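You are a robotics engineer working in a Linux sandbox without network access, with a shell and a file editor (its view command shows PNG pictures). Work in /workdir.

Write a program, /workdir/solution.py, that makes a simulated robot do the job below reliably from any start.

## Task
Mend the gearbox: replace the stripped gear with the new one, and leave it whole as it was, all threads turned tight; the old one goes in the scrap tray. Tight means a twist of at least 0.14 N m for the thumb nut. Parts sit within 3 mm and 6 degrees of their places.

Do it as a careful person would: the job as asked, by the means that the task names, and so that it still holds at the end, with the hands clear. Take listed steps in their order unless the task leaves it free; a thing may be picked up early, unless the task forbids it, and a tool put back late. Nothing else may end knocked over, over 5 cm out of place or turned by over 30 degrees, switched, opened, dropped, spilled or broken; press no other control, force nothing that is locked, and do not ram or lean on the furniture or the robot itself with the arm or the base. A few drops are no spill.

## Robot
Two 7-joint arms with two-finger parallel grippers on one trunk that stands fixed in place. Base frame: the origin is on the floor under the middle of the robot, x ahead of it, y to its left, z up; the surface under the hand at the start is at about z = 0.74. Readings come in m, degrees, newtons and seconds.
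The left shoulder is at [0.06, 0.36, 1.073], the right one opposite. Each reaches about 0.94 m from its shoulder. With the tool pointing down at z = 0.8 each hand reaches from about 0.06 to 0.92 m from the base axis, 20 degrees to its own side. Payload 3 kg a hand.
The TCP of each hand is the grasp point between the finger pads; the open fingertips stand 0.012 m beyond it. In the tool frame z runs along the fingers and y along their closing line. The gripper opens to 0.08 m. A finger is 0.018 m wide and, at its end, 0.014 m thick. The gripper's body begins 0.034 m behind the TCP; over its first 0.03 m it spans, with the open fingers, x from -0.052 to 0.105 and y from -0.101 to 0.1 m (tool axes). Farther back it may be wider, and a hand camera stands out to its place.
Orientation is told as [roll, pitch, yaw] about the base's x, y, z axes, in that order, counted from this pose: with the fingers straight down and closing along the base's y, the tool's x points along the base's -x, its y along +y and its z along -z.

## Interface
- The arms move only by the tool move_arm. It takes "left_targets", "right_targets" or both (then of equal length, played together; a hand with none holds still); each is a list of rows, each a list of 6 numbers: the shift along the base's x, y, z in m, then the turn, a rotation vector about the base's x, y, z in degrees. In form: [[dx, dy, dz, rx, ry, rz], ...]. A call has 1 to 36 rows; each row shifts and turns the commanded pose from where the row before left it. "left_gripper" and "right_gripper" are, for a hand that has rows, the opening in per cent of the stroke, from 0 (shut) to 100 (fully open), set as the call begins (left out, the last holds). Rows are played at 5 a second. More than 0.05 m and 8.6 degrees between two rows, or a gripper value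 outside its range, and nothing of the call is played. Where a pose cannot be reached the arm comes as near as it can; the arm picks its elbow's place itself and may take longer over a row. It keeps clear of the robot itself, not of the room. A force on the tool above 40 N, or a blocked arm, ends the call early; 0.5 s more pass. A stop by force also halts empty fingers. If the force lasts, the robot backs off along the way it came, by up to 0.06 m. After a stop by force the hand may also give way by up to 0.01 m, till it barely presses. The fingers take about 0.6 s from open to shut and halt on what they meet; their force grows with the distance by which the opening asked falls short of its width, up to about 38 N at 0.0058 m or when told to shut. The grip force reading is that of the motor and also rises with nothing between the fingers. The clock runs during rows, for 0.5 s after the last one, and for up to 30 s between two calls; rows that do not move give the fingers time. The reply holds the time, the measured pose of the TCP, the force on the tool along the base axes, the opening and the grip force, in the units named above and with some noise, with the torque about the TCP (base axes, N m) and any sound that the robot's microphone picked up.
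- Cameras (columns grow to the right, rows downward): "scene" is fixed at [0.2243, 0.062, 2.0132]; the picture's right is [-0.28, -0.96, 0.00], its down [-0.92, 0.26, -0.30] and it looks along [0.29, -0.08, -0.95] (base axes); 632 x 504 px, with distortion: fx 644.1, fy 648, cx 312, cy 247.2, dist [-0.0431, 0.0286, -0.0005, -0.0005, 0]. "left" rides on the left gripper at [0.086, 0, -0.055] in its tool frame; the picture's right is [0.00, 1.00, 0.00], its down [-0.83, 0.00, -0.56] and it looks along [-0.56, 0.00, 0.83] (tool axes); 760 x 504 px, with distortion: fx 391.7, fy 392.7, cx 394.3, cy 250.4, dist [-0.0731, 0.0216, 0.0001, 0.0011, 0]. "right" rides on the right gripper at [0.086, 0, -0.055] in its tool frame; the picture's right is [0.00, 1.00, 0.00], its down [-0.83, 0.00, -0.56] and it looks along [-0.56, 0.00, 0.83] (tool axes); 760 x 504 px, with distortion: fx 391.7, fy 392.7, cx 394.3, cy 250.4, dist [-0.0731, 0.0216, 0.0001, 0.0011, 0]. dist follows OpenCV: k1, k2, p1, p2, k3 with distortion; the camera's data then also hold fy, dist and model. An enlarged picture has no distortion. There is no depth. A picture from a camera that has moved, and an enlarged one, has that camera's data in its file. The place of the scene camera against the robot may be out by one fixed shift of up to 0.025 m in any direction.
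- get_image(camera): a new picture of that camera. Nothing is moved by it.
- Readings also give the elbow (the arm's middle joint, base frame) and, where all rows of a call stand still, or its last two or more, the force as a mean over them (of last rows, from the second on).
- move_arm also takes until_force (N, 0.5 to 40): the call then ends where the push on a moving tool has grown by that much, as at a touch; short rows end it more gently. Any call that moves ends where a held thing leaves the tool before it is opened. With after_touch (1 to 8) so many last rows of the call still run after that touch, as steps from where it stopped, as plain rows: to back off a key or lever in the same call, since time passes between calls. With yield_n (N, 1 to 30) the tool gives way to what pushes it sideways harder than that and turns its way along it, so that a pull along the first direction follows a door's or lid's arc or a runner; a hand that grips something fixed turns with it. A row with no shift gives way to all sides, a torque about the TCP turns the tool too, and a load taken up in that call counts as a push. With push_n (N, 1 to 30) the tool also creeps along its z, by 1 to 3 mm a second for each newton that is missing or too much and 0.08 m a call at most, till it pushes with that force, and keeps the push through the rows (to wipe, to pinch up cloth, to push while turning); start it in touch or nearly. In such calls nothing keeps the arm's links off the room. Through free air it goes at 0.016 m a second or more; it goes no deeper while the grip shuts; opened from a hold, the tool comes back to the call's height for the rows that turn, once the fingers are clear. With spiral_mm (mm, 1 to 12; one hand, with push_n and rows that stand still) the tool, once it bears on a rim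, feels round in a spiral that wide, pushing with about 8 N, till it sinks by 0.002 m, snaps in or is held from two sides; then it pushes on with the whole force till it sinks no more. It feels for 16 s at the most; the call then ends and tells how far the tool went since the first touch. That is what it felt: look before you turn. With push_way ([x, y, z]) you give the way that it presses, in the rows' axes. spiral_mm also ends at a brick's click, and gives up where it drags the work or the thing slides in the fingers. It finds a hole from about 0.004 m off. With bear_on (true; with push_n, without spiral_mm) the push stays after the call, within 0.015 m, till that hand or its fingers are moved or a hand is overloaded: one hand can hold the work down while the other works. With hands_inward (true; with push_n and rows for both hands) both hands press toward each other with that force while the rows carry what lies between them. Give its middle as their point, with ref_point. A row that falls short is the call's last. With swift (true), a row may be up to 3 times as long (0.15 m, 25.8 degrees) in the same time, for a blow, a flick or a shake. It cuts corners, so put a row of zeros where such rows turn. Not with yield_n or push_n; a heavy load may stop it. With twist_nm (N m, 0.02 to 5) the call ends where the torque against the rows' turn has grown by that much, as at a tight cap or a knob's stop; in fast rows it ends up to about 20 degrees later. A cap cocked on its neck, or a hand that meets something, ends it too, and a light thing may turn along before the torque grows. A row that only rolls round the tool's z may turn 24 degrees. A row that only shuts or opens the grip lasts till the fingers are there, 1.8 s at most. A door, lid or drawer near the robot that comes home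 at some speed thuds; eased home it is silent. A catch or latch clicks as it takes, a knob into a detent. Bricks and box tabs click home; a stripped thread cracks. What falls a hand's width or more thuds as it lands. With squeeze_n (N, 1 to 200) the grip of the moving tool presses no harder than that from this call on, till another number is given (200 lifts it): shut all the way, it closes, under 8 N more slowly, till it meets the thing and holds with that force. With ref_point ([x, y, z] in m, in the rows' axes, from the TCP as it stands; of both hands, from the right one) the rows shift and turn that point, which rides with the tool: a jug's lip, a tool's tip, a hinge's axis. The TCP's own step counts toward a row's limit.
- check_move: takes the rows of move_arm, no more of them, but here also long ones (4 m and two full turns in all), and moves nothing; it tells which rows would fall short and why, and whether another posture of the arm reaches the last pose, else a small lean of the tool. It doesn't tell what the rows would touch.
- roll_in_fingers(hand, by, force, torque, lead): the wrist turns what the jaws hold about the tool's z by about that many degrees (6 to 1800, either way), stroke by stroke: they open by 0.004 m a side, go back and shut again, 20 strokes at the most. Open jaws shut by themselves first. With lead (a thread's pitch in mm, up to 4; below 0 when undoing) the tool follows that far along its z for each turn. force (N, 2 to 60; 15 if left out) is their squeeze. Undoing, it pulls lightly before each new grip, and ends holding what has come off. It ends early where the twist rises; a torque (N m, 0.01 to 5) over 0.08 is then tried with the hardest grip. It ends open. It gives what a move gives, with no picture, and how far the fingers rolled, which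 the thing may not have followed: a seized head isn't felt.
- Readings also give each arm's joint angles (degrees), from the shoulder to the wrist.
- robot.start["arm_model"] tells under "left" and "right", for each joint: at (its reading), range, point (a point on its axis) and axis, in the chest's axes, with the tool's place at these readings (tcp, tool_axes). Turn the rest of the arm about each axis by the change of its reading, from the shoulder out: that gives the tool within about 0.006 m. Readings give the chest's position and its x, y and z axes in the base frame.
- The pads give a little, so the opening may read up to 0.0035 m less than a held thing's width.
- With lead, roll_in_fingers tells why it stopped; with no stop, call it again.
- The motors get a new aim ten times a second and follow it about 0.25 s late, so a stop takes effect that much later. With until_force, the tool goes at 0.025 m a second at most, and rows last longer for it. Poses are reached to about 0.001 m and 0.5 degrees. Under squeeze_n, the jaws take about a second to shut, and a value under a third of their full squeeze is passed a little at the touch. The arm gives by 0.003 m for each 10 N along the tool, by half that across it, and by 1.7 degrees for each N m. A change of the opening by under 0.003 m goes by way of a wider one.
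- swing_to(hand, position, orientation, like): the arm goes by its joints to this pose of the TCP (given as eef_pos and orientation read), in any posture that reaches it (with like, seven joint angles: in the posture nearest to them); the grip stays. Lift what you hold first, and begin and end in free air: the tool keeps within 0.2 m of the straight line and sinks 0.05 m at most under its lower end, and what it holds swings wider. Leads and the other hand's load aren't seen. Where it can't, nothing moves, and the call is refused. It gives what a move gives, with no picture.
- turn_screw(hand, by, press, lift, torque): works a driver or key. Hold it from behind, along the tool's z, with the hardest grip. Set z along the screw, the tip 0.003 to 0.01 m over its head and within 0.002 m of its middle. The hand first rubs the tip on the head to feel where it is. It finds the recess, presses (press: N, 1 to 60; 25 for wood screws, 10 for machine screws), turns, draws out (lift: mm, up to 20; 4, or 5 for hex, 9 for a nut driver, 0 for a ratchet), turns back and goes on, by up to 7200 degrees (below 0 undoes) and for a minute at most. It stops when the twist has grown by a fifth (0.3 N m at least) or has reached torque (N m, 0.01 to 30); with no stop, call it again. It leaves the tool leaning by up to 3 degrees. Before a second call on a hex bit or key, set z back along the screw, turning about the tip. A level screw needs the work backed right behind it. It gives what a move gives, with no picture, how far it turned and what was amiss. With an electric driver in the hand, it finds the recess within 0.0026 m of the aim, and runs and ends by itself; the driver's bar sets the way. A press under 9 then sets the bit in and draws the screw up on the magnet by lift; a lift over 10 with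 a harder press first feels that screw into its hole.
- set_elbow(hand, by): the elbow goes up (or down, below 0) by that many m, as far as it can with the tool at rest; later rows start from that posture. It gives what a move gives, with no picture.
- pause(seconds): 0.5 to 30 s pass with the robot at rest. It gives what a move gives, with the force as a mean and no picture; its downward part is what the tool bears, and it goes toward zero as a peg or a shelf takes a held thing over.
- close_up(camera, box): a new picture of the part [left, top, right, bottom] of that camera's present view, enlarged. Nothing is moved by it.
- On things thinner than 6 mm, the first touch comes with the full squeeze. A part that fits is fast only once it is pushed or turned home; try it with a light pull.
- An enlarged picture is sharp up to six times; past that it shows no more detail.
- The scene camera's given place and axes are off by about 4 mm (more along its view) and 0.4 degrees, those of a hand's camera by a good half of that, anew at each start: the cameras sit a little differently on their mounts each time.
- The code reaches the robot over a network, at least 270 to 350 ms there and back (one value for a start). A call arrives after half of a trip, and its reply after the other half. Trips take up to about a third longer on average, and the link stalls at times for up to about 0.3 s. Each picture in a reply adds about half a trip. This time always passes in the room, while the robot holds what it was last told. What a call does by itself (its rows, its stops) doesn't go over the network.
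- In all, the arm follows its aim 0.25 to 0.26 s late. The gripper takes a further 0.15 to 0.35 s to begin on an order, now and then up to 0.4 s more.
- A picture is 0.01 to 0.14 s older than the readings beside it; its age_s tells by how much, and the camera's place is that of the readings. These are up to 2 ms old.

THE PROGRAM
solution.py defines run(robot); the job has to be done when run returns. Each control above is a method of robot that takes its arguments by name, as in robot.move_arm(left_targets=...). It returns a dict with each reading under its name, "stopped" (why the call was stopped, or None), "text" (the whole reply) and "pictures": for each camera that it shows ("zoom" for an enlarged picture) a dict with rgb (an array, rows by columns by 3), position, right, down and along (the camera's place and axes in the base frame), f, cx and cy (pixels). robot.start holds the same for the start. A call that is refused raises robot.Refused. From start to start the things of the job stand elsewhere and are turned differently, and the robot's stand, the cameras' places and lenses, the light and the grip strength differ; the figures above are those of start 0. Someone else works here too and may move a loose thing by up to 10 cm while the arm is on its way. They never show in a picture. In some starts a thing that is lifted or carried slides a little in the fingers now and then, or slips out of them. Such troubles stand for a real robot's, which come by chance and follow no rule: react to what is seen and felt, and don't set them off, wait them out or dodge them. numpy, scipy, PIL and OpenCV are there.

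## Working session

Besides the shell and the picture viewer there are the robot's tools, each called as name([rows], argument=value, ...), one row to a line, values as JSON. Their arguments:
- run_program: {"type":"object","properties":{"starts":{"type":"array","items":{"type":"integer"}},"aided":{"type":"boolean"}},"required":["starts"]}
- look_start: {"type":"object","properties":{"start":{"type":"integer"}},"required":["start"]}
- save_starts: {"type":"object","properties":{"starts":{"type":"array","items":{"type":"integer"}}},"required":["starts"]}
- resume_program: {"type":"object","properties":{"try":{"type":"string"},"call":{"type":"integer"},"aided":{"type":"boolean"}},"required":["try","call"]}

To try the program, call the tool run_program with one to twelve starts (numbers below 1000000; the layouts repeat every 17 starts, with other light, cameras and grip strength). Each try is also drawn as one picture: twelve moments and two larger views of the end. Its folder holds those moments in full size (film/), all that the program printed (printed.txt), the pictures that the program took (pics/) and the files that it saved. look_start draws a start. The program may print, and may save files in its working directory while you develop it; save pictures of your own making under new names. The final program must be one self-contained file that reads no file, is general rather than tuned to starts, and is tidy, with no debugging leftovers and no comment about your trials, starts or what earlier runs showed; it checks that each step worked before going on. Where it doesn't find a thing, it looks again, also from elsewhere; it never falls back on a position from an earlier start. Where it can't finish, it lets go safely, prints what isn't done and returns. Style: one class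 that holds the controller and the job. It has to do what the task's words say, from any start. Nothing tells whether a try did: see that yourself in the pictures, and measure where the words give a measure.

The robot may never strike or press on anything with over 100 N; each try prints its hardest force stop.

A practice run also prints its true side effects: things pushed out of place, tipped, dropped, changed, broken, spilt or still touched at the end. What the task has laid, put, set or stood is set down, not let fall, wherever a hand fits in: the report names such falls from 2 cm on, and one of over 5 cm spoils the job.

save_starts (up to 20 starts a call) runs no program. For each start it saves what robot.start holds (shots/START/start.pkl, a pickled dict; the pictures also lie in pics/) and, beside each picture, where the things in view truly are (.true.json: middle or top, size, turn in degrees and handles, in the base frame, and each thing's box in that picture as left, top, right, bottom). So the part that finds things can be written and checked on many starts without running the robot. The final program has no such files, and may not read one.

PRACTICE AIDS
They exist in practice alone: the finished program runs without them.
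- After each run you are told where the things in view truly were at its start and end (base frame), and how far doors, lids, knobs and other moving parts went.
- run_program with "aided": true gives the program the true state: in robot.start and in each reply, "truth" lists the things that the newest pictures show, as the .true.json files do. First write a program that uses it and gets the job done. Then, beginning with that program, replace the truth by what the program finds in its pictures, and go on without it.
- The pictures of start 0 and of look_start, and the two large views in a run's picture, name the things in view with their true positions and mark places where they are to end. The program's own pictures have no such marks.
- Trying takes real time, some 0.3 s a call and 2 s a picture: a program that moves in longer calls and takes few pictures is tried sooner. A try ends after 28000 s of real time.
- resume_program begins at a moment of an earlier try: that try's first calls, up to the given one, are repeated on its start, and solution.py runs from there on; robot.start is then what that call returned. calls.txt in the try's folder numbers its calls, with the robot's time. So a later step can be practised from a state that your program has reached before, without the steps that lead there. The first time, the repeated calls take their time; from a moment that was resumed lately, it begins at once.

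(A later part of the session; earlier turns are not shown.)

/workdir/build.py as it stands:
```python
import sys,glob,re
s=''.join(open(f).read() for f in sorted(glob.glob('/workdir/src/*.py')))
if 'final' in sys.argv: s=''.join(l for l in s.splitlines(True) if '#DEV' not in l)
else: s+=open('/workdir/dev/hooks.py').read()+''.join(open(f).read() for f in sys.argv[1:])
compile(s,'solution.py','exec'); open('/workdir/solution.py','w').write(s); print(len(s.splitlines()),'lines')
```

```bash
cd /workdir; grep -n 'CASE\|handover\|TROUBLE\|posture\|unwound\|Error\|REFUSED' runs/028*/log.txt | cut -c1-150 | grep -v CASE; cat runs/028*/printed.txt
```

```text
runs/028_start16/log.txt:3:posture right [ -9.4 -22.3 -17.1 148.6  -8.   53.1 -20.5]
runs/028_start16/log.txt:28:posture left [-29.6 -21.8   3.2 148.9   1.3  52.9 -27.6]
runs/028_start16/log.txt:100:handover miss [ 1.5   2.03 -1.04]
runs/028_start16/log.txt:108:posture right [-21.  -22.   -5.6 148.7  -2.3  53.4 -24.9]
runs/028_start16/log.txt:109:posture left [ -0.9   5.   18.4 128.4  -2.2  46.7 -71.1]
runs/028_start16/log.txt:139:handover miss [-0.97 -0.54  0.7 ]
runs/028_start16/log.txt:147:posture left [  4.7 -25.2 -30.8 148.7 -15.3  54.4 -14.7]
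runs/028_start16/log.txt:149:unwound left [-13.8 -22.4 -12.4 149.3  -5.9  52.6 -21.9]
runs/028_start16/log.txt:150:posture right [  7.7   5.4   9.6 127.8  -1.2  46.9 -72.2]
runs/028_start16/log.txt:180:handover miss [1.02 1.57 0.01]
runs/028_start16/log.txt:189:posture right [ 11.9 -27.5 -37.9 148.4 -20.   55.4 -11.2]
runs/028_start16/log.txt:191:unwound right [-13.9 -22.3 -12.9 148.9  -5.7  52.9 -22.5]
runs/028_start16/log.txt:192:posture left [ 14.4   5.1   2.9 128.2   0.1  46.7 -73. ]
runs/028_start16/log.txt:224:handover miss [-0.24 -0.04 -1.7 ]
runs/028_start16/log.txt:233:posture left [ 13.4 -28.3 -39.  148.6 -21.2  55.8 -10. ]
runs/028_start16/log.txt:235:unwound left [-11.6 -23.  -14.8 149.3  -7.1  53.  -21.1]
runs/028_start16/log.txt:236:posture right [ 14.2   5.5   3.  127.8   0.   46.7 -72.8]
runs/028_start16/log.txt:268:handover miss [ 1.46  0.36 -1.07]
runs/028_start16/log.txt:277:posture right [ 16.6 -28.7 -42.1 148.  -23.1  56.3  -8.7]
runs/028_start16/log.txt:279:unwound right [-11.6 -22.3 -14.7 148.8  -7.1  53.  -21.2]
runs/028_start16/log.txt:280:posture left [ 15.8   5.2   1.4 127.9   0.2  46.9 -73.2]
runs/028_start16/log.txt:314:handover miss [-1.47 -0.57  1.59]
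runs/028_start16/log.txt:322:posture left [ 18.9 -30.6 -44.3 148.3 -25.1  57.4  -6.8]
runs/028_start16/log.txt:324:unwound left [-11.8 -22.7 -14.6 149.2  -7.   53.4 -21. ]
runs/028_start16/log.txt:325:posture right [ 16.3   5.5   0.9 127.9   0.2  46.8 -72.7]
runs/028_start16/log.txt:335:posture right [ 15.4 -28.8 -40.9 148.1 -21.8  56.4  -9.5]
runs/028_start16/log.txt:337:unwound right [-11.4 -22.8 -14.9 148.8  -6.6  53.4 -21.6]
runs/028_start3/log.txt:2:posture right [ -3.2 -23.8 -23.1 148.7 -11.1  53.9 -18.1]
runs/028_start3/log.txt:26:posture left [-24.7 -21.7  -1.6 148.7  -0.5  53.4 -25.6]
runs/028_start3/log.txt:51:posture right [-32.5 -21.9   5.9 149.    2.4  52.8 -28.8]
runs/028_start3/log.txt:75:posture left [-19.5 -22.3  -6.8 149.1  -3.6  52.8 -23.4]
runs/028_start3/log.txt:96:handover miss [-0.53 -0.84  0.05]
runs/028_start3/log.txt:104:posture right [-16.  -22.5 -10.6 149.4  -4.9  53.  -22.7]
runs/028_start3/log.txt:105:posture left [  6.7  11.1   9.7 119.9  -2.7  49.2 -71.9]
runs/028_start3/log.txt:135:handover miss [ 1.62  0.01 -0.66]
runs/028_start3/log.txt:143:posture left [  8.6 -26.3 -34.3 148.4 -17.9  55.2 -12.5]
runs/028_start3/log.txt:145:unwound left [-12.2 -22.6 -13.9 148.9  -6.9  53.3 -21. ]
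runs/028_start3/log.txt:146:posture right [ 10.2  10.8   6.2 120.4  -1.1  48.7 -72.8]
runs/028_start3/log.txt:176:handover miss [ 0.07 -0.02  1.51]
runs/028_start3/log.txt:184:posture right [ 12.6 -27.5 -38.7 148.5 -20.1  55.7 -11.4]
runs/028_start3/log.txt:186:unwound right [-14.8 -22.1 -11.9 149.1  -5.4  53.1 -22.9]
runs/028_start3/log.txt:187:posture left [ 13.1  10.8   3.1 120.1  -0.7  49.  -73.5]
runs/028_start3/log.txt:217:handover miss [-0.29  0.41  0.52]
runs/028_start3/log.txt:225:posture left [ 12.1 -27.4 -38.2 148.3 -19.9  55.6 -11.7]
runs/028_start3/log.txt:227:unwound left [-14.1 -22.2 -12.6 148.9  -5.7  53.2 -22.7]
runs/028_start3/log.txt:228:posture right [ 11.3  11.1   5.  120.1  -1.2  49.  -72.9]
runs/028_start3/log.txt:258:handover miss [ 0.66  0.18 -0.82]
runs/028_start3/log.txt:267:posture right [  6.5 -25.7 -32.5 148.4 -16.4  55.  -14.1]
runs/028_start3/log.txt:269:unwound right [-13.7 -22.4 -12.9 148.8  -5.8  53.3 -22.7]
runs/028_start3/log.txt:270:posture left [ 11.8  11.1   4.4 119.7  -1.3  49.3 -73.2]
runs/028_start3/log.txt:300:handover miss [-0.73  2.22 -0.67]
runs/028_start3/log.txt:308:posture left [  9.  -26.7 -34.7 148.2 -18.   55.6 -12.5]
runs/028_start3/log.txt:310:unwound left [-12.9 -22.7 -13.3 148.8  -6.5  53.6 -21.5]
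runs/028_start3/log.txt:311:posture right [ 11.9  11.    4.4 120.2  -0.8  48.8 -73.1]
runs/028_start3/log.txt:322:posture right [ -3.8 -23.7 -22.7 148.9 -10.7  54.  -18.1]
```

```bash
cd /workdir; cp -r src dev/src_v6; python build.py; df -h /workdir | tail -1
```

```text
1974 lines
/dev/vda        252G  4.9G   77G   6% /
```

run_program(starts=[204,205,206,207,208,209,210,211,212,213,214,215], aided=true)

```text
start 204: the program ran to its end; ended at 1092 s after 545 calls; force stops 0; side effects: none; picture: runs/029_start204/film.png
truly, at the start (base frame, m): new gear middle [0.726, -0.148, 0.749], turned 80.0 degrees; blue gear middle [0.675, -0.001, 0.792], turned -103.0 degrees; output gear middle [0.668, -0.033, 0.81], turned -103.0 degrees; red bridge middle [0.675, -0.001, 0.81], turned -103.0 degrees; thumb nut middle [0.695, 0.089, 0.822], turned -103.0 degrees; thumb nut middle [0.655, -0.09, 0.822], turned -103.0 degrees; round horn middle [0.668, -0.033, 0.826], turned -103.0 degrees; stripped gear middle [0.682, 0.032, 0.781], turned -103.0 degrees; scrap tray top [0.531, 0.032, 0.744], turned 157.0 degrees; lithium cell middle [0.477, -0.357, 0.778], turned -103.0 degrees; lithium cell middle [0.516, -0.366, 0.778], turned -103.0 degrees; lithium cell middle [0.438, -0.348, 0.778], turned -103.0 degrees; lithium cell middle [0.555, -0.374, 0.778], turned -103.0 degrees; lithium cell middle [0.466, -0.404, 0.778], turned -103.0 degrees; lithium cell middle [0.505, -0.412, 0.778], turned -103.0 degrees; lithium cell middle [0.427, -0.395, 0.778], turned -103.0 degrees
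truly, at the end (base frame, m): new gear middle [0.682, 0.032, 0.781], turned 80.0 degrees; spacer sleeve middle [0.682, 0.031, 0.796], turned -101.0 degrees; blue gear middle [0.675, -0.001, 0.792], turned -103.0 degrees; output gear middle [0.668, -0.033, 0.81], turned -103.0 degrees; red bridge middle [0.675, -0.001, 0.81], turned -103.0 degrees; thumb nut middle [0.695, 0.089, 0.822], turned 26.0 degrees; thumb nut middle [0.655, -0.09, 0.822], turned 6.0 degrees; round horn middle [0.668, -0.033, 0.826], turned -104.0 degrees; stripped gear middle [0.531, 0.029, 0.753], turned -87.0 degrees; scrap tray top [0.531, 0.032, 0.744], turned 157.0 degrees; pack lid middle [0.397, -0.574, 0.749], turned -103.0 degrees; lithium cell middle [0.466, -0.404, 0.778], turned -103.0 degrees; lithium cell middle [0.427, -0.395, 0.778], turned -103.0 degrees; orange frame middle [0.485, -0.593, 0.749], turned -103.0 degrees; lithium cell middle [0.505, -0.412, 0.778], turned -103.0 degrees; lithium cell middle [0.544, -0.421, 0.778], turned -103.0 degrees
the sleeve is no longer under the hand; trying again
The gearbox is mended.

start 205: the program ran to its end; ended at 1014 s after 503 calls; force stops 0; side effects: none; picture: runs/029_start205/film.png
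truly, at the start (base frame, m): new gear middle [0.561, -0.188, 0.749], turned 82.0 degrees; blue gear middle [0.675, -0.101, 0.792], turned -103.0 degrees; output gear middle [0.668, -0.133, 0.81], turned -103.0 degrees; red bridge middle [0.675, -0.101, 0.81], turned -103.0 degrees; thumb nut middle [0.695, -0.011, 0.822], turned -103.0 degrees; thumb nut middle [0.655, -0.19, 0.822], turned -103.0 degrees; round horn middle [0.668, -0.133, 0.826], turned -103.0 degrees; stripped gear middle [0.682, -0.068, 0.781], turned -103.0 degrees; scrap tray top [0.744, 0.075, 0.744], turned 43.0 degrees; lithium cell middle [0.516, -0.466, 0.778], turned -103.0 degrees; lithium cell middle [0.477, -0.457, 0.778], turned -103.0 degrees; lithium cell middle [0.555, -0.474, 0.778], turned -103.0 degrees; lithium cell middle [0.438, -0.448, 0.778], turned -103.0 degrees; scrap tray middle [0.744, 0.075, 0.751], turned 43.0 degrees; lithium cell middle [0.505, -0.512, 0.778], turned -103.0 degrees; lithium cell middle [0.466, -0.504, 0.778], turned -103.0 degrees
truly, at the end (base frame, m): new gear middle [0.682, -0.069, 0.781], turned 102.0 degrees; blue gear middle [0.675, -0.1, 0.792], turned -102.0 degrees; output gear middle [0.668, -0.133, 0.81], turned -113.0 degrees; red bridge middle [0.675, -0.101, 0.81], turned -103.0 degrees; thumb nut middle [0.695, -0.011, 0.822], turned -11.0 degrees; thumb nut middle [0.655, -0.19, 0.822], turned 24.0 degrees; round horn middle [0.668, -0.133, 0.826], turned -103.0 degrees; stripped gear middle [0.742, 0.07, 0.753], turned -73.0 degrees; scrap tray top [0.744, 0.075, 0.744], turned 43.0 degrees; lithium cell middle [0.427, -0.495, 0.778], turned -103.0 degrees; lithium cell middle [0.466, -0.504, 0.778], turned -103.0 degrees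; lithium cell middle [0.505, -0.512, 0.778], turned -103.0 degrees; lithium cell middle [0.438, -0.448, 0.778], turned -103.0 degrees; lithium cell middle [0.477, -0.457, 0.778], turned -103.0 degrees; lithium cell middle [0.516, -0.466, 0.778], turned -103.0 degrees; lithium cell middle [0.544, -0.521, 0.778], turned -103.0 degrees
The gearbox is mended.

start 206: the program ran to its end; ended at 1102 s after 546 calls; force stops 0; side effects: none; picture: runs/029_start206/film.png
truly, at the start (base frame, m): new gear middle [0.821, -0.139, 0.749], turned -24.0 degrees; blue gear middle [0.725, -0.051, 0.792], turned -103.0 degrees; output gear middle [0.718, -0.083, 0.81], turned -103.0 degrees; red bridge middle [0.725, -0.051, 0.81], turned -103.0 degrees; thumb nut middle [0.745, 0.039, 0.822], turned -103.0 degrees; thumb nut middle [0.705, -0.141, 0.822], turned -103.0 degrees; round horn middle [0.718, -0.083, 0.826], turned -103.0 degrees; stripped gear middle [0.732, -0.019, 0.781], turned -103.0 degrees; scrap tray top [0.579, -0.094, 0.744], turned 115.0 degrees; lithium cell middle [0.527, -0.407, 0.778], turned -103.0 degrees; lithium cell middle [0.566, -0.416, 0.778], turned -103.0 degrees; lithium cell middle [0.488, -0.398, 0.778], turned -103.0 degrees; lithium cell middle [0.605, -0.425, 0.778], turned -103.0 degrees; lithium cell middle [0.516, -0.454, 0.778], turned -103.0 degrees; lithium cell middle [0.555, -0.463, 0.778], turned -103.0 degrees; lithium cell middle [0.477, -0.445, 0.778], turned -103.0 degrees
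truly, at the end (base frame, m): new gear middle [0.732, -0.018, 0.781], turned 27.0 degrees; spacer sleeve middle [0.732, -0.019, 0.796], turned -141.0 degrees; blue gear middle [0.725, -0.051, 0.792], turned -103.0 degrees; output gear middle [0.718, -0.083, 0.81], turned -102.0 degrees; red bridge middle [0.725, -0.051, 0.81], turned -103.0 degrees; thumb nut middle [0.745, 0.039, 0.822], turned 14.0 degrees; thumb nut middle [0.705, -0.141, 0.822], turned -44.0 degrees; round horn middle [0.718, -0.083, 0.826], turned -102.0 degrees; stripped gear middle [0.58, -0.09, 0.753], turned -88.0 degrees; scrap tray top [0.579, -0.094, 0.744], turned 115.0 degrees; lithium cell middle [0.477, -0.445, 0.778], turned -103.0 degrees; lithium cell middle [0.516, -0.454, 0.778], turned -103.0 degrees; lithium cell middle [0.555, -0.463, 0.778], turned -103.0 degrees; lithium cell middle [0.488, -0.398, 0.778], turned -103.0 degrees; pack lid middle [0.447, -0.624, 0.749], turned -103.0 degrees; lithium cell middle [0.527, -0.407, 0.778], turned -103.0 degrees
The gearbox is mended.

start 207: the program ran to its end; ended at 1077 s after 543 calls; force stops 0; side effects: none; picture: runs/029_start207/film.png
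truly, at the start (base frame, m): new gear middle [0.628, -0.137, 0.749], turned -129.0 degrees; spacer sleeve middle [0.782, 0.082, 0.796], turned -103.0 degrees; blue gear middle [0.775, 0.049, 0.792], turned -103.0 degrees; output gear middle [0.768, 0.017, 0.81], turned -103.0 degrees; red bridge middle [0.775, 0.049, 0.81], turned -103.0 degrees; thumb nut middle [0.795, 0.139, 0.822], turned -103.0 degrees; thumb nut middle [0.755, -0.04, 0.822], turned -103.0 degrees; round horn middle [0.768, 0.017, 0.826], turned -103.0 degrees; stripped gear middle [0.782, 0.082, 0.781], turned -103.0 degrees; scrap tray top [0.669, 0.057, 0.744], turned 116.0 degrees; lithium cell middle [0.577, -0.307, 0.778], turned -103.0 degrees; lithium cell middle [0.616, -0.316, 0.778], turned -103.0 degrees; lithium cell middle [0.566, -0.354, 0.778], turned -103.0 degrees; lithium cell middle [0.605, -0.362, 0.778], turned -103.0 degrees; lithium cell middle [0.538, -0.298, 0.778], turned -103.0 degrees; lithium cell middle [0.655, -0.324, 0.778], turned -103.0 degrees
truly, at the end (base frame, m): new gear middle [0.782, 0.081, 0.781], turned -138.0 degrees; spacer sleeve middle [0.782, 0.082, 0.796], turned 175.0 degrees; blue gear middle [0.775, 0.049, 0.792], turned -102.0 degrees; output gear middle [0.768, 0.017, 0.81], turned -113.0 degrees; red bridge middle [0.775, 0.049, 0.81], turned -103.0 degrees; thumb nut middle [0.795, 0.139, 0.822], turned 42.0 degrees; thumb nut middle [0.755, -0.04, 0.822], turned 15.0 degrees; round horn middle [0.768, 0.017, 0.826], turned -103.0 degrees; stripped gear middle [0.67, 0.053, 0.753], turned -72.0 degrees; scrap tray top [0.669, 0.057, 0.744], turned 116.0 degrees; pack lid middle [0.497, -0.524, 0.749], turned -103.0 degrees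; orange frame middle [0.585, -0.543, 0.749], turned -103.0 degrees; lithium cell middle [0.527, -0.345, 0.778], turned -103.0 degrees; lithium cell middle [0.566, -0.354, 0.778], turned -103.0 degrees; lithium cell middle [0.605, -0.362, 0.778], turned -103.0 degrees; lithium cell middle [0.538, -0.298, 0.778], turned -103.0 degrees
The gearbox is mended.

start 208: the program ran to its end; ended at 1087 s after 570 calls; force stops 0; side effects: none; picture: runs/029_start208/film.png
truly, at the start (base frame, m): new gear middle [0.774, -0.191, 0.749], turned -65.0 degrees; blue gear middle [0.725, -0.051, 0.792], turned -103.0 degrees; output gear middle [0.718, -0.083, 0.81], turned -103.0 degrees; red bridge middle [0.725, -0.051, 0.81], turned -103.0 degrees; thumb nut middle [0.745, 0.039, 0.822], turned -103.0 degrees; thumb nut middle [0.705, -0.14, 0.822], turned -103.0 degrees; round horn middle [0.718, -0.083, 0.826], turned -103.0 degrees; stripped gear middle [0.732, -0.018, 0.781], turned -103.0 degrees; scrap tray top [0.585, -0.052, 0.744], turned -148.0 degrees; lithium cell middle [0.566, -0.416, 0.778], turned -103.0 degrees; lithium cell middle [0.605, -0.424, 0.778], turned -103.0 degrees; lithium cell middle [0.527, -0.407, 0.778], turned -103.0 degrees; lithium cell middle [0.488, -0.398, 0.778], turned -103.0 degrees; lithium cell middle [0.555, -0.462, 0.778], turned -103.0 degrees; lithium cell middle [0.594, -0.471, 0.778], turned -103.0 degrees; lithium cell middle [0.516, -0.454, 0.778], turned -103.0 degrees
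truly, at the end (base frame, m): new gear middle [0.732, -0.018, 0.781], turned -78.0 degrees; spacer sleeve middle [0.732, -0.019, 0.796], turned -91.0 degrees; blue gear middle [0.725, -0.05, 0.792], turned -103.0 degrees; output gear middle [0.718, -0.083, 0.81], turned -111.0 degrees; red bridge middle [0.725, -0.051, 0.81], turned -103.0 degrees; thumb nut middle [0.745, 0.039, 0.822], turned 20.0 degrees; thumb nut middle [0.705, -0.14, 0.822], turned 27.0 degrees; round horn middle [0.718, -0.083, 0.826], turned -103.0 degrees; stripped gear middle [0.587, -0.046, 0.753], turned -90.0 degrees; scrap tray top [0.585, -0.052, 0.744], turned -148.0 degrees; lithium cell middle [0.477, -0.445, 0.778], turned -103.0 degrees; lithium cell middle [0.516, -0.454, 0.778], turned -103.0 degrees; lithium cell middle [0.488, -0.398, 0.778], turned -103.0 degrees; lithium cell middle [0.555, -0.462, 0.778], turned -103.0 degrees; pack lid middle [0.447, -0.624, 0.749], turned -103.0 degrees; lithium cell middle [0.527, -0.407, 0.778], turned -103.0 degrees
The gearbox is mended.

start 209: the program ran to its end; ended at 1087 s after 578 calls; force stops 0; side effects: none; picture: runs/029_start209/film.png
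truly, at the start (base frame, m): new gear middle [0.612, -0.339, 0.749], turned 13.0 degrees; blue gear middle [0.625, -0.101, 0.792], turned -103.0 degrees; output gear middle [0.618, -0.133, 0.81], turned -103.0 degrees; red bridge middle [0.625, -0.101, 0.81], turned -103.0 degrees; thumb nut middle [0.645, -0.011, 0.822], turned -103.0 degrees; thumb nut middle [0.605, -0.191, 0.822], turned -103.0 degrees; round horn middle [0.618, -0.133, 0.826], turned -103.0 degrees; stripped gear middle [0.632, -0.069, 0.781], turned -103.0 degrees; scrap tray top [0.489, -0.046, 0.744], turned -48.0 degrees; red fuse middle [0.63, 0.292, 0.758], turned -13.0 degrees; motor driver module middle [0.57, 0.305, 0.76], turned -13.0 degrees; lithium cell middle [0.466, -0.466, 0.778], turned -103.0 degrees; lithium cell middle [0.427, -0.457, 0.778], turned -103.0 degrees; lithium cell middle [0.505, -0.475, 0.778], turned -103.0 degrees; lithium cell middle [0.388, -0.448, 0.778], turned -103.0 degrees; lithium cell middle [0.455, -0.513, 0.778], turned -103.0 degrees
truly, at the end (base frame, m): new gear middle [0.632, -0.069, 0.781], turned 23.0 degrees; spacer sleeve middle [0.632, -0.069, 0.796], turned -102.0 degrees; blue gear middle [0.625, -0.101, 0.792], turned -103.0 degrees; output gear middle [0.617, -0.133, 0.81], turned -93.0 degrees; red bridge middle [0.625, -0.1, 0.81], turned -103.0 degrees; thumb nut middle [0.645, -0.011, 0.822], turned -9.0 degrees; thumb nut middle [0.605, -0.191, 0.822], turned 14.0 degrees; round horn middle [0.617, -0.133, 0.826], turned -103.0 degrees; stripped gear middle [0.49, -0.04, 0.753], turned -89.0 degrees; scrap tray top [0.489, -0.046, 0.744], turned -48.0 degrees; lithium cell middle [0.416, -0.504, 0.778], turned -103.0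 degrees; lithium cell middle [0.455, -0.513, 0.778], turned -103.0 degrees; lithium cell middle [0.377, -0.495, 0.778], turned -103.0 degrees; lithium cell middle [0.494, -0.521, 0.778], turned -103.0 degrees; lithium cell middle [0.427, -0.457, 0.778], turned -103.0 degrees; lithium cell middle [0.466, -0.466, 0.778], turned -103.0 degrees
The gearbox is mended.

start 210: the program ran to its end; ended at 1387 s after 664 calls; force stops 0; side effects: none; picture: runs/029_start210/film.png
truly, at the start (base frame, m): new gear middle [0.676, -0.132, 0.749], turned -96.0 degrees; blue gear middle [0.775, 0.049, 0.792], turned -103.0 degrees; output gear middle [0.768, 0.017, 0.81], turned -103.0 degrees; red bridge middle [0.775, 0.049, 0.81], turned -103.0 degrees; thumb nut middle [0.795, 0.139, 0.822], turned -103.0 degrees; thumb nut middle [0.755, -0.041, 0.822], turned -103.0 degrees; round horn middle [0.768, 0.017, 0.826], turned -103.0 degrees; stripped gear middle [0.782, 0.081, 0.781], turned -103.0 degrees; scrap tray top [0.687, 0.052, 0.744], turned 80.0 degrees; lithium cell middle [0.577, -0.307, 0.778], turned -103.0 degrees; lithium cell middle [0.616, -0.316, 0.778], turned -103.0 degrees; lithium cell middle [0.538, -0.298, 0.778], turned -103.0 degrees; lithium cell middle [0.655, -0.325, 0.778], turned -103.0 degrees; lithium cell middle [0.566, -0.354, 0.778], turned -103.0 degrees; lithium cell middle [0.605, -0.363, 0.778], turned -103.0 degrees; lithium cell middle [0.527, -0.345, 0.778], turned -103.0 degrees
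truly, at the end (base frame, m): new gear middle [0.782, 0.081, 0.781], turned -106.0 degrees; blue gear middle [0.775, 0.049, 0.792], turned -69.0 degrees; output gear middle [0.768, 0.017, 0.81], turned -103.0 degrees; red bridge middle [0.775, 0.049, 0.81], turned -103.0 degrees; thumb nut middle [0.795, 0.139, 0.822], turned 137.0 degrees; thumb nut middle [0.755, -0.041, 0.822], turned -17.0 degrees; round horn middle [0.768, 0.017, 0.826], turned -103.0 degrees; stripped gear middle [0.688, 0.048, 0.753], turned -42.0 degrees; scrap tray top [0.688, 0.052, 0.744], turned 80.0 degrees; pack lid middle [0.497, -0.524, 0.749], turned -103.0 degrees; orange frame middle [0.585, -0.544, 0.749], turned -103.0 degrees; lithium cell middle [0.527, -0.345, 0.778], turned -103.0 degrees; lithium cell middle [0.566, -0.354, 0.778], turned -103.0 degrees; lithium cell middle [0.605, -0.363, 0.778], turned -103.0 degrees; lithium cell middle [0.538, -0.298, 0.778], turned -103.0 degrees; lithium cell middle [0.577, -0.307, 0.778], turned -103.0 degrees
the blue gear slipped out of the fingers; trying again
the fingers did not close on the blue gear
the blue gear did not come to stand on the table; trying again
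the fingers did not close on the blue gear
the blue gear slipped out of the fingers; trying again
the left nut slipped out of the fingers; trying again
the right nut slipped out of the fingers; trying again
the horn is no longer under the hand; trying again
The gearbox is mended.

start 211: the program ran to its end; ended at 1007 s after 517 calls; force stops 0; side effects: none; picture: runs/029_start211/film.png
truly, at the start (base frame, m): new gear middle [0.525, -0.169, 0.749], turned -29.0 degrees; blue gear middle [0.625, -0.101, 0.792], turned -103.0 degrees; output gear middle [0.618, -0.133, 0.81], turned -103.0 degrees; red bridge middle [0.625, -0.101, 0.81], turned -103.0 degrees; thumb nut middle [0.645, -0.011, 0.822], turned -103.0 degrees; thumb nut middle [0.605, -0.19, 0.822], turned -103.0 degrees; round horn middle [0.618, -0.133, 0.826], turned -103.0 degrees; stripped gear middle [0.632, -0.068, 0.781], turned -103.0 degrees; scrap tray top [0.557, 0.099, 0.744], turned -103.0 degrees; lithium cell middle [0.505, -0.474, 0.778], turned -103.0 degrees; lithium cell middle [0.466, -0.466, 0.778], turned -103.0 degrees; lithium cell middle [0.427, -0.457, 0.778], turned -103.0 degrees; silver thumb nut middle [0.61, -0.487, 0.746], turned -103.0 degrees; lithium cell middle [0.494, -0.521, 0.778], turned -103.0 degrees; lithium cell middle [0.455, -0.512, 0.778], turned -103.0 degrees; lithium cell middle [0.388, -0.448, 0.778], turned -103.0 degrees
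truly, at the end (base frame, m): new gear middle [0.632, -0.068, 0.781], turned 2.0 degrees; blue gear middle [0.625, -0.101, 0.792], turned -103.0 degrees; output gear middle [0.618, -0.132, 0.81], turned -103.0 degrees; red bridge middle [0.625, -0.1, 0.81], turned -102.0 degrees; thumb nut middle [0.645, -0.011, 0.822], turned -5.0 degrees; thumb nut middle [0.605, -0.19, 0.822], turned 28.0 degrees; round horn middle [0.618, -0.132, 0.826], turned -103.0 degrees; stripped gear middle [0.558, 0.102, 0.753], turned -58.0 degrees; scrap tray top [0.557, 0.099, 0.744], turned -103.0 degrees; lithium cell middle [0.416, -0.504, 0.778], turned -103.0 degrees; lithium cell middle [0.455, -0.512, 0.778], turned -103.0 degrees; lithium cell middle [0.377, -0.495, 0.778], turned -103.0 degrees; lithium cell middle [0.494, -0.521, 0.778], turned -103.0 degrees; lithium cell middle [0.427, -0.457, 0.778], turned -103.0 degrees; lithium cell middle [0.466, -0.466, 0.778], turned -103.0 degrees; lithium cell middle [0.388, -0.448, 0.778], turned -103.0 degrees
The gearbox is mended.

start 212: the program ran to its end; ended at 1027 s after 532 calls; force stops 0; side effects: none; picture: runs/029_start212/film.png
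truly, at the start (base frame, m): new gear middle [0.583, -0.127, 0.749], turned -117.0 degrees; blue gear middle [0.675, 0.049, 0.792], turned -103.0 degrees; output gear middle [0.668, 0.017, 0.81], turned -103.0 degrees; red bridge middle [0.675, 0.049, 0.81], turned -103.0 degrees; thumb nut middle [0.695, 0.139, 0.822], turned -103.0 degrees; thumb nut middle [0.655, -0.04, 0.822], turned -103.0 degrees; round horn middle [0.668, 0.017, 0.826], turned -103.0 degrees; stripped gear middle [0.682, 0.082, 0.781], turned -103.0 degrees; scrap tray top [0.513, 0.019, 0.744], turned -6.0 degrees; lithium cell middle [0.516, -0.316, 0.778], turned -103.0 degrees; lithium cell middle [0.555, -0.324, 0.778], turned -103.0 degrees; lithium cell middle [0.477, -0.307, 0.778], turned -103.0 degrees; lithium cell middle [0.505, -0.362, 0.778], turned -103.0 degrees; lithium cell middle [0.544, -0.371, 0.778], turned -103.0 degrees; lithium cell middle [0.466, -0.354, 0.778], turned -103.0 degrees; cell holder middle [0.491, -0.335, 0.751], turned -103.0 degrees
truly, at the end (base frame, m): new gear middle [0.682, 0.081, 0.781], turned -126.0 degrees; blue gear middle [0.675, 0.049, 0.792], turned -113.0 degrees; output gear middle [0.667, 0.017, 0.81], turned -103.0 degrees; red bridge middle [0.674, 0.05, 0.81], turned -103.0 degrees; thumb nut middle [0.695, 0.139, 0.822], turned 14.0 degrees; thumb nut middle [0.655, -0.04, 0.822], turned -75.0 degrees; round horn middle [0.667, 0.017, 0.826], turned -103.0 degrees; stripped gear middle [0.511, 0.016, 0.753], turned -87.0 degrees; scrap tray top [0.513, 0.019, 0.744], turned -6.0 degrees; pack lid middle [0.397, -0.524, 0.749], turned -103.0 degrees; orange frame middle [0.485, -0.543, 0.749], turned -103.0 degrees;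 lithium cell middle [0.466, -0.354, 0.778], turned -103.0 degrees; lithium cell middle [0.427, -0.345, 0.778], turned -103.0 degrees; lithium cell middle [0.505, -0.362, 0.778], turned -103.0 degrees; lithium cell middle [0.544, -0.371, 0.778], turned -103.0 degrees; pack base middle [0.607, -0.571, 0.794], turned -103.0 degrees
The gearbox is mended.

start 213: the program ran to its end; ended at 1102 s after 564 calls; force stops 0; side effects: none; picture: runs/029_start213/film.png
truly, at the start (base frame, m): new gear middle [0.675, -0.131, 0.749], turned 21.0 degrees; spacer sleeve middle [0.782, 0.032, 0.796], turned -103.0 degrees; blue gear middle [0.775, -0.001, 0.792], turned -103.0 degrees; output gear middle [0.768, -0.033, 0.81], turned -103.0 degrees; red bridge middle [0.775, -0.001, 0.81], turned -103.0 degrees; thumb nut middle [0.795, 0.089, 0.822], turned -103.0 degrees; thumb nut middle [0.755, -0.09, 0.822], turned -103.0 degrees; round horn middle [0.768, -0.033, 0.826], turned -103.0 degrees; stripped gear middle [0.782, 0.032, 0.781], turned -103.0 degrees; scrap tray top [0.812, 0.187, 0.744], turned -118.0 degrees; lithium cell middle [0.538, -0.348, 0.778], turned -103.0 degrees; lithium cell middle [0.577, -0.357, 0.778], turned -103.0 degrees; lithium cell middle [0.616, -0.366, 0.778], turned -103.0 degrees; lithium cell middle [0.527, -0.395, 0.778], turned -103.0 degrees; lithium cell middle [0.566, -0.404, 0.778], turned -103.0 degrees; lithium cell middle [0.655, -0.374, 0.778], turned -103.0 degrees
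truly, at the end (base frame, m): new gear middle [0.782, 0.031, 0.781], turned 11.0 degrees; blue gear middle [0.775, 0.0, 0.792], turned 12.0 degrees; output gear middle [0.768, -0.033, 0.81], turned -112.0 degrees; red bridge middle [0.775, 0.0, 0.81], turned -102.0 degrees; thumb nut middle [0.795, 0.089, 0.822], turned 19.0 degrees; thumb nut middle [0.755, -0.09, 0.822], turned -54.0 degrees; round horn middle [0.768, -0.033, 0.826], turned -103.0 degrees; stripped gear middle [0.811, 0.183, 0.753], turned -58.0 degrees; scrap tray top [0.812, 0.187, 0.744], turned -118.0 degrees; pack lid middle [0.497, -0.574, 0.749], turned -103.0 degrees; lithium cell middle [0.527, -0.395, 0.778], turned -103.0 degrees; lithium cell middle [0.566, -0.404, 0.778], turned -103.0 degrees; orange frame middle [0.585, -0.593, 0.749], turned -103.0 degrees; lithium cell middle [0.605, -0.412, 0.778], turned -103.0 degrees; lithium cell middle [0.538, -0.348, 0.778], turned -103.0 degrees; lithium cell middle [0.577, -0.357, 0.778], turned -103.0 degrees
the bridge is no longer under the hand; trying again
The gearbox is mended.

start 214: the program ran to its end; ended at 1052 s after 544 calls; force stops 0; side effects: none; picture: runs/029_start214/film.png
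truly, at the start (base frame, m): new gear middle [0.631, -0.253, 0.749], turned -132.0 degrees; spacer sleeve middle [0.732, -0.069, 0.796], turned -103.0 degrees; blue gear middle [0.725, -0.101, 0.792], turned -103.0 degrees; output gear middle [0.718, -0.133, 0.81], turned -103.0 degrees; red bridge middle [0.725, -0.101, 0.81], turned -103.0 degrees; thumb nut middle [0.745, -0.011, 0.822], turned -103.0 degrees; thumb nut middle [0.705, -0.191, 0.822], turned -103.0 degrees; round horn middle [0.718, -0.133, 0.826], turned -103.0 degrees; stripped gear middle [0.732, -0.069, 0.781], turned -103.0 degrees; scrap tray top [0.769, 0.083, 0.744], turned -2.0 degrees; lithium cell middle [0.488, -0.448, 0.778], turned -103.0 degrees; lithium cell middle [0.527, -0.457, 0.778], turned -103.0 degrees; lithium cell middle [0.566, -0.466, 0.778], turned -103.0 degrees; lithium cell middle [0.477, -0.495, 0.778], turned -103.0 degrees; motor driver module middle [0.67, 0.305, 0.76], turned -13.0 degrees; lithium cell middle [0.516, -0.504, 0.778], turned -103.0 degrees
truly, at the end (base frame, m): new gear middle [0.732, -0.069, 0.781], turned -123.0 degrees; blue gear middle [0.725, -0.101, 0.792], turned -102.0 degrees; output gear middle [0.717, -0.133, 0.81], turned -103.0 degrees; red bridge middle [0.725, -0.1, 0.81], turned -103.0 degrees; thumb nut middle [0.745, -0.011, 0.822], turned 112.0 degrees; thumb nut middle [0.705, -0.191, 0.822], turned 28.0 degrees; round horn middle [0.717, -0.133, 0.826], turned -103.0 degrees; stripped gear middle [0.77, 0.079, 0.753], turned -73.0 degrees; scrap tray top [0.769, 0.083, 0.744], turned -2.0 degrees; lithium cell middle [0.477, -0.495, 0.778], turned -103.0 degrees; lithium cell middle [0.516, -0.504, 0.778], turned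 -103.0 degrees; lithium cell middle [0.488, -0.448, 0.778], turned -103.0 degrees; lithium cell middle [0.527, -0.457, 0.778], turned -103.0 degrees; lithium cell middle [0.555, -0.513, 0.778], turned -103.0 degrees; lithium cell middle [0.566, -0.466, 0.778], turned -103.0 degrees; lithium cell middle [0.594, -0.521, 0.778], turned -103.0 degrees
The gearbox is mended.

start 215: the program ran to its end; ended at 967 s after 493 calls; force stops 0; side effects: none; picture: runs/029_start215/film.png
truly, at the start (base frame, m): new gear middle [0.599, -0.136, 0.749], turned -155.0 degrees; spacer sleeve middle [0.682, 0.082, 0.796], turned -103.0 degrees; blue gear middle [0.675, 0.049, 0.792], turned -103.0 degrees; output gear middle [0.668, 0.017, 0.81], turned -103.0 degrees; red bridge middle [0.675, 0.049, 0.81], turned -103.0 degrees; thumb nut middle [0.695, 0.139, 0.822], turned -103.0 degrees; thumb nut middle [0.655, -0.04, 0.822], turned -103.0 degrees; round horn middle [0.668, 0.017, 0.826], turned -103.0 degrees; stripped gear middle [0.682, 0.082, 0.781], turned -103.0 degrees; scrap tray top [0.629, 0.211, 0.744], turned -176.0 degrees; scrap tray middle [0.629, 0.211, 0.751], turned -176.0 degrees; motor driver module middle [0.62, 0.455, 0.76], turned -13.0 degrees; red fuse middle [0.68, 0.442, 0.758], turned -13.0 degrees; radio module middle [0.631, 0.508, 0.761], turned -103.0 degrees; lithium cell middle [0.555, -0.324, 0.778], turned -103.0 degrees; lithium cell middle [0.516, -0.316, 0.778], turned -103.0 degrees
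truly, at the end (base frame, m): new gear middle [0.682, 0.081, 0.781], turned -169.0 degrees; blue gear middle [0.675, 0.049, 0.792], turned -92.0 degrees; output gear middle [0.668, 0.017, 0.81], turned -113.0 degrees; red bridge middle [0.675, 0.049, 0.81], turned -103.0 degrees; thumb nut middle [0.695, 0.139, 0.822], turned -9.0 degrees; thumb nut middle [0.655, -0.04, 0.822], turned 4.0 degrees; round horn middle [0.668, 0.017, 0.826], turned -103.0 degrees; stripped gear middle [0.627, 0.208, 0.753], turned -72.0 degrees; scrap tray top [0.629, 0.211, 0.744], turned -176.0 degrees; pack lid middle [0.397, -0.524, 0.749], turned -103.0 degrees; orange frame middle [0.485, -0.543, 0.749], turned -103.0 degrees; lithium cell middle [0.466, -0.354, 0.778], turned -103.0 degrees; lithium cell middle [0.427, -0.345, 0.778], turned -103.0 degrees; lithium cell middle [0.505, -0.362, 0.778], turned -103.0 degrees; lithium cell middle [0.544, -0.371, 0.778], turned -103.0 degrees; pack base middle [0.607, -0.571, 0.794], turned -103.0 degrees
The gearbox is mended.
```

```bash
cd /workdir; n=$(grep -n 'blue gear slipped' runs/029_start210/log.txt | head -1 | cut -d: -f1); sed -n "$((n-8)),$((n+135))p" runs/029_start210/log.txt | grep -v 'seconds=0.5\|^steady' | cut -c1-230
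```

```text
  196 look ['take_off'] offset [-0.73 -0.31 -1.45]
  197 442.6 l2  [ 0.3 -0.1 92.9] y-102.7 j-72 F[1 0 0] T0.01 w30.9 g0 
  198 445.1 l8 until=4 [ 0.3  0.4 64.7] y-102.7 j-72 F[-1 -1  0] T-0.02 w30.9 g0 
  199 447.0 l1 gripper=0 squeeze=30 [ 0.4  0.2 64. ] y-102.7 j-72 F[-1 -4  1] T-0.01 w17.0 g27 
  200 449.6 l9 until=10 [ 0.7  0.3 94.4] y-102.7 j-72 F[0 0 0] T0.01 w0.0 g19 row 9 (left hand): the held thing left the tool; the commanded pose is now the measured one
TROUBLE the blue gear slipped out of the fingers
  201 450.8 l1 gripper=12.5 squeeze=200 [ 0.7  0.4 94.3] y-102.7 j-72 F[-1 -1  0] T-0.02 w9.8 g0 
  202 452.2 l2  [  1.   -1.5 140.4] y-102.7 j-73 F[1 0 0] T0.02 w9.8 g0 
== blue gear lost -> table
  203 455.7 l13 gripper=100 squeeze=200 [  1.3   7.5 139.9] y154.8 j-171 F[0 0 0] T0.02 w79.8 g0 
  205 look ['find_near'] offset [-0.43  0.23 -1.  ]
  206 460.7 l11 gripper=100 squeeze=200 [-22.1   8.6 139.3] y-119.8 j-91 F[0 0 0] T0.02 w79.8 g0 
  208 look ['find_near'] offset [-0.18 -0.19 -1.35]
  209 465.7 l11 gripper=100 squeeze=200 [ -6.6 -24.3 140.3] y-29.7 j-4 F[0 0 0] T0.0 w79.8 g0 
  211 look ['find_near'] offset [ 0.28 -0.23 -1.35]
  212 470.7 l11 gripper=100 squeeze=200 [ 22.9  -8.7 140.3] y55.2 j77 F[1 1 0] T-0.01 w79.8 g0 
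  214 look ['find_near'] offset [-0.15  0.11 -1.45]
FOUND 214 blue gear merit 0.61 at [-0.29  0.05 39.46] tilt 179.02 | true [ 0.04  0.55 52.42] 0
== blue gear astray -> table
roomiest blue gear 71.47 71.47 lean 0.00 spin 24.70
plan blue gear [90  0  0  0  0] lift 0.00 width 46.41 down [-0.01  0.01 -1.  ] left 134.20
roomiest blue gear 71.47 71.47 lean 0.00 spin 24.70
plan blue gear [90  0  0  0  0] lift 0.00 width 46.41 down [-0.01  0.01 -1.  ] left 134.20
roomiest blue gear 651.73 252.64 lean 38.78 spin 31.42
plan blue gear [280 -28 -28   3   0] lift 3.00 width 50.63 down [-0.4  -0.48 -0.78] left 108.01
  215 507.2 l18 gripper=75.5 squeeze=200 [  0.4   0.9 139.8] y-90.2 j-62 F[0 0 0] T-0.04 w60.7 g0 
  216 511.3 l16 until=4 [ 0.2  0.8 69.8] y-90.2 j-61 F[ 0  0 -1] T-0.05 w60.7 g0 
  217 512.3 l1  [ 0.6 -0.1 69. ] y-90.2 j-61 F[ 0 -1  0] T-0.03 w60.7 g0 
  218 514.6 l7 until=3 [-0.9  0.1 48.7] y-90.2 j-61 F[-1  0 -1] T0.0 w60.7 g0 
  219 516.4 l1 gripper=0 squeeze=30 [-0.9  0.1 48.7] y-90.2 j-61 F[-1  0  1] T-0.01 w46.8 g28 
  220 522.7 l27 until=15 [ -0.8   0.8 170.1] y-90.2 j-62 F[0 0 0] T-0.02 w46.8 g28 
  221 526.0 l12  [  36.1 -161.5  228.5] y0.3 j31 F[ 0 -1  0] T0.0 w45.8 g25 
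  222 529.2 l11  [  83.3 -148.1  231.2] y0.7 j-57 F[0 0 0] T-0.01 w45.8 g25 
  223 532.6 r12 gripper=38.1 squeeze=200 [ 278.3 -105.8  229.3] y90.0 j-67 F[-1 -1 -1] T-0.04 w30.3 g0 
  224 536.5 r15  [ 130.4 -136.9  230.6] y-94.7 j-142 F[0 1 0] T0.04 w30.3 g0 
  225 539.3 r10 until=3 [ 102.5 -143.   229.9] y-89.6 j-143 F[0 1 0] T0.0 w30.3 g0 
handover miss [ 0.7  -0.16 -0.15]
  227 look ['turn_over'] offset [-0.32 -0.25  0.1 ]
  228 543.1 r1 gripper=0 squeeze=30 [ 102.6 -142.9  230. ] y-95.5 j-143 F[ 0 -1  0] T0.0 w0.1 g31 
  229 544.5 r1 gripper=17.6 squeeze=200 [ 102.6 -142.9  230. ] y-95.1 j-143 F[0 0 0] T0.05 w14.0 g0 
  230 548.5 r15  [ 279.2 -106.4  228.7] y90.1 j-67 F[ 0 -1  0] T-0.01 w14.0 g0 
  231 551.8 l12  [  35.6 -160.1  230. ] y0.0 j31 F[0 1 0] T0.01 w45.8 g25 
  232 555.5 r12  [ 651.5 -216.6  283.1] y-0.4 j-32 F[0 0 1] T0.03 w14.0 g0 
posture right [-41.5 -22.5  14.6 148.7   7.3  53.5 -32. ]
posture left [ 24.1  20.4   5.9 106.3  -2.6  53.6  31.1]
roomiest blue gear 115.18 115.18 lean 0.00 spin 5.48
convey [36,-161,60] [66,-170,60] [106,-171,60] [146,-179,60] [186,-179,60] [226,-178,60] [266,-145,60] [280,-130,60]
  233 562.9 l20  [ 279.8 -129.6   59.8] y-87.9 j-32 F[-1  0  0] T-0.02 w45.5 g24 
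  234 567.8 l20 until=2.5 [ 280.7 -130.9   12.5] y-88.0 j-32 F[0 0 1] T0.04 w45.5 g24 
lay blue gear -7.29
TROUBLE the blue gear did not come to stand on the table
  235 569.9 l6  [ 279.9 -129.4  138.9] y-88.0 j-33 F[ 0  0 -1] T0.02 w45.6 g22 
== blue gear lost -> table
  236 573.0 l11  [  35.8 -160.8  230.5] y0.2 j32 F[ 0  0 -2] T0.01 w45.6 g22 
  237 576.2 l11  [  84.  -150.   231.9] y0.8 j-58 F[0 0 1] T-0.01 w45.6 g23 
  238 579.6 r12 gripper=38.1 squeeze=200 [ 278.6 -108.2  228.7] y90.0 j-67 F[0 0 0] T0.02 w29.9 g0 
  239 583.6 r15  [ 134.6 -139.3  230.9] y69.0 j-143 F[1 0 0] T-0.02 w29.9 g0 
  240 586.8 r11 until=3 [ 107.6 -142.9  231. ] y78.3 j-144 F[0 0 0] T0.02 w29.9 g0 row 11 (right hand): F changed by as much as was asked; the commanded pose now lies on the row's line, as far along as the tool got
handover miss [ 0.19 -1.12 -4.85]
  242 look ['turn_over'] offset [-0.05 -0.3   0.11]
  243 590.5 r1 gripper=0 squeeze=30 [ 107.9 -143.3  231.1] y79.3 j-144 F[ 0 -1  0] T0.01 w0.2 g26 
  244 592.0 r1 gripper=17.8 squeeze=200 [ 107.9 -143.3  231. ] y79.3 j-144 F[1 0 0] T-0.03 w13.9 g0 
  245 596.0 r15  [ 278.2 -106.7  229.9] y89.7 j-67 F[ 0 -1  0] T-0.01 w13.9 g0 
  246 599.2 l11  [  35.6 -160.5  231.3] y0.1 j32 F[-1  0  1] T0.02 w45.6 g22 
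  247 602.6 r12  [ 651.1 -217.7  281.6] y0.3 j-32 F[ 0 -1  0] T0.01 w13.9 g0 
posture right [-40.9 -22.6  14.2 149.1   6.7  53.  -32. ]
posture left [ 21.1  20.3   9.2 106.5  -4.2  53.6  32.3]
roomiest blue gear 116.61 116.61 lean 0.00 spin 24.08
convey [36,-161,60] [6,-170,60] [-34,-166,60] [-60,-130,60] [-94,-102,60] [-110,-90,60]
  248 606.9 l24  [  34.7 -159.8  110.4] y0.1 j34 F[-1  0 -1] T0.02 w25.6 g1 row 6 (left hand): the held thing left the tool; the commanded pose is now the measured one
TROUBLE the blue gear slipped out of the fingers
  249 608.3 l1 gripper=44.5 squeeze=200 [  35.3 -160.4  113.1] y0.1 j34 F[-1  0 -1] T-0.02 w35.7 g0 
  250 609.6 l2  [  35.4 -161.1  140.9] y0.1 j33 F[0 1 1] T0.01 w35.7 g0 
== blue gear lost -> table
  251 611.8 l7 gripper=100 squeeze=200 [  57.4 -168.7  137.8] y52.1 j83 F[-1  0  1] T0.03 w79.5 g0 
  253 look ['find_near'] offset [-0.2   0.45 -1.45]
  254 616.9 l11 gripper=100 squeeze=200 [  24.6 -183.   141.2] y-33.2 j2 F[0 0 0] T-0.02 w79.5 g0 
  256 look ['find_near'] offset [ 0.11 -0.38 -1.05]
  257 621.9 l11 gripper=100 squeeze=200 [  11.7 -150.1  141.6] y-123.4 j-83 F[0 1 0] T0.02 w79.5 g0 
  259 look ['find_near'] offset [-0.53  0.25 -1.55]
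  260 626.9 l11 gripper=100 squeeze=200 [  40.2 -134.1  138.6] y151.8 j-159 F[ 0 -1  0] T-0.01 w79.5 g0 
  262 look ['find_near'] offset [-0.53  0.27 -1.3 ]
FOUND 262 blue gear merit 0.75 at [  63.32 -150.64   10.19] tilt 0.64 | true [  63.76 -150.12   10.42] 0
== sleeve seat -> table
  263 656.0 l15 gripper=32 squeeze=200 [-32.1  -1.6  95.3] y-102.8 j-74 F[ 0 -1  1] T-0.04 w25.7 g0 
  265 look ['take_off'] offset [-0.16 -0.16 -1.3 ]
  266 659.2 l2  [-32.6   0.2  95.3] y-102.9 j-74 F[1 1 0] T0.01 w25.7 g0 
  267 661.6 l8 until=4 [-32.9   0.9  63. ] y-102.9 j-74 F[ 0  0 -1] T0.02 w25.7 g0 
  268 662.9 l2  [-32.3   0.8  63.7] y-102.4 j-74 F[0 0 0] T0.02 w25.7 g0 
  269 664.1 l2  [-33.7  -0.3  64.3] y-102.9 j-74 F[-1  0  0] T0.03 w25.7 g0 
  270 665.4 l2  [-32.   -1.1  63.6] y-102.3 j-74 F[0 0 0] T-0.02 w25.7 g0 
  271 667.1 l1 gripper=0 squeeze=30 [-32.   -0.1  63.8] y-102.3 j-74 F[ 1  1 -1] T-0.02 w12.0 g29 
  272 669.3 l7 until=10 [-32.1   0.   91.8] y-102.3 j-74 F[0 0 0] T-0.01 w12.0 g29 
roomiest sleeve 35.65 35.65 lean 0.30 spin 3.54
convey [-32,0,100] [-44,-40,92] [-74,-71,59] [-98,-89,59]
  273 674.1 l9  [-100.   -90.1   57.6] y-73.2 j-49 F[-1  0  0] T0.01 w12.0 g29 
  274 679.0 l21 until=2.5 [-98.4 -90.2  13.4] y-73.3 j-48 F[ 1 -1  1] T0.02 w12.0 g29 row 20 (left hand): F changed by as much as was asked; the commanded pose now lies on the row's line, as far along as the tool got
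lay sleeve -0.40
  275 680.4 l1 gripper=32.5 squeeze=200 [-98.5 -90.2  13.4] y-73.2 j-48 F[-1  1  0] T0.01 w25.6 g0 
  276 682.5 l6  [-99.4 -89.7 139.9] y-72.8 j-49 F[0 1 0] T-0.01 w25.6 g0 
== stripped gear seat -> tray
  277 684.3 l4 gripper=100 squeeze=200 [ -6.8 -82.5 140.9] y-102.8 j-68 F[-1  0  0] T0.02 w79.9 g0 
  279 look ['locate_tray'] offset [-0.49 -0.3  -1.25]
tray [-2.91 -1.96]
  280 688.3 l5 gripper=38.1 squeeze=200 [-33.4  -0.9  92.8] y-102.8 j-74 F[ 0  1 -1] T-0.02 w30.2 g0 
  282 look ['take_off'] offset [-0.38 -0.55 -1.2 ]
  283 691.5 l2  [-32.4  -1.1  92.9] y-102.8 j-74 F[-1  0  0] T-0.01 w30.2 g0 
  284 692.8 l2  [-32.   -0.2  93. ] y-102.7 j-74 F[0 0 0] T0.0 w30.2 g0 
  285 695.6 l10 until=4 [-32.7  -0.   55.4] y-102.8 j-74 F[0 0 1] T0.02 w30.2 g0 
  286 696.9 l2  [-32.1  -0.2  54.1] y-102.8 j-74 F[ 0 -1  0] T0.0 w30.2 g0 
  287 698.1 l2  [-33.   -0.5  53.9] y-102.7 j-74 F[0 1 0] T-0.04 w30.2 g0 
  288 699.8 l1 gripper=0 squeeze=30 [-33.1  -0.3  54.2] y-102.7 j-74 F[0 0 0] T-0.01 w16.6 g27 
  289 703.2 l12 until=10 [-32.6  -0.6  98.3] y-102.7 j-74 F[ 0 -1  0] T-0.02 w16.6 g27 
roomiest stripped gear 0.72 0.72 lean 0.40 spin 35.82
convey [-33,-1,106] [-23,-40,106] [20,-86,63] [20,-86,62]
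  290 707.0 l12  [ 19.1 -85.2  61.3] y-43.1 j-11 F[0 0 0] T0.01 w16.6 g27 
  291 711.3 l18 until=2.5 [ 20.6 -85.6  26.4] y-42.6 j-10 F[0 0 0] T-0.01 w16.6 g26 row 17 (left hand): F changed by as much as was asked; the commanded pose now lies on the row's line, as far along as the tool got
```

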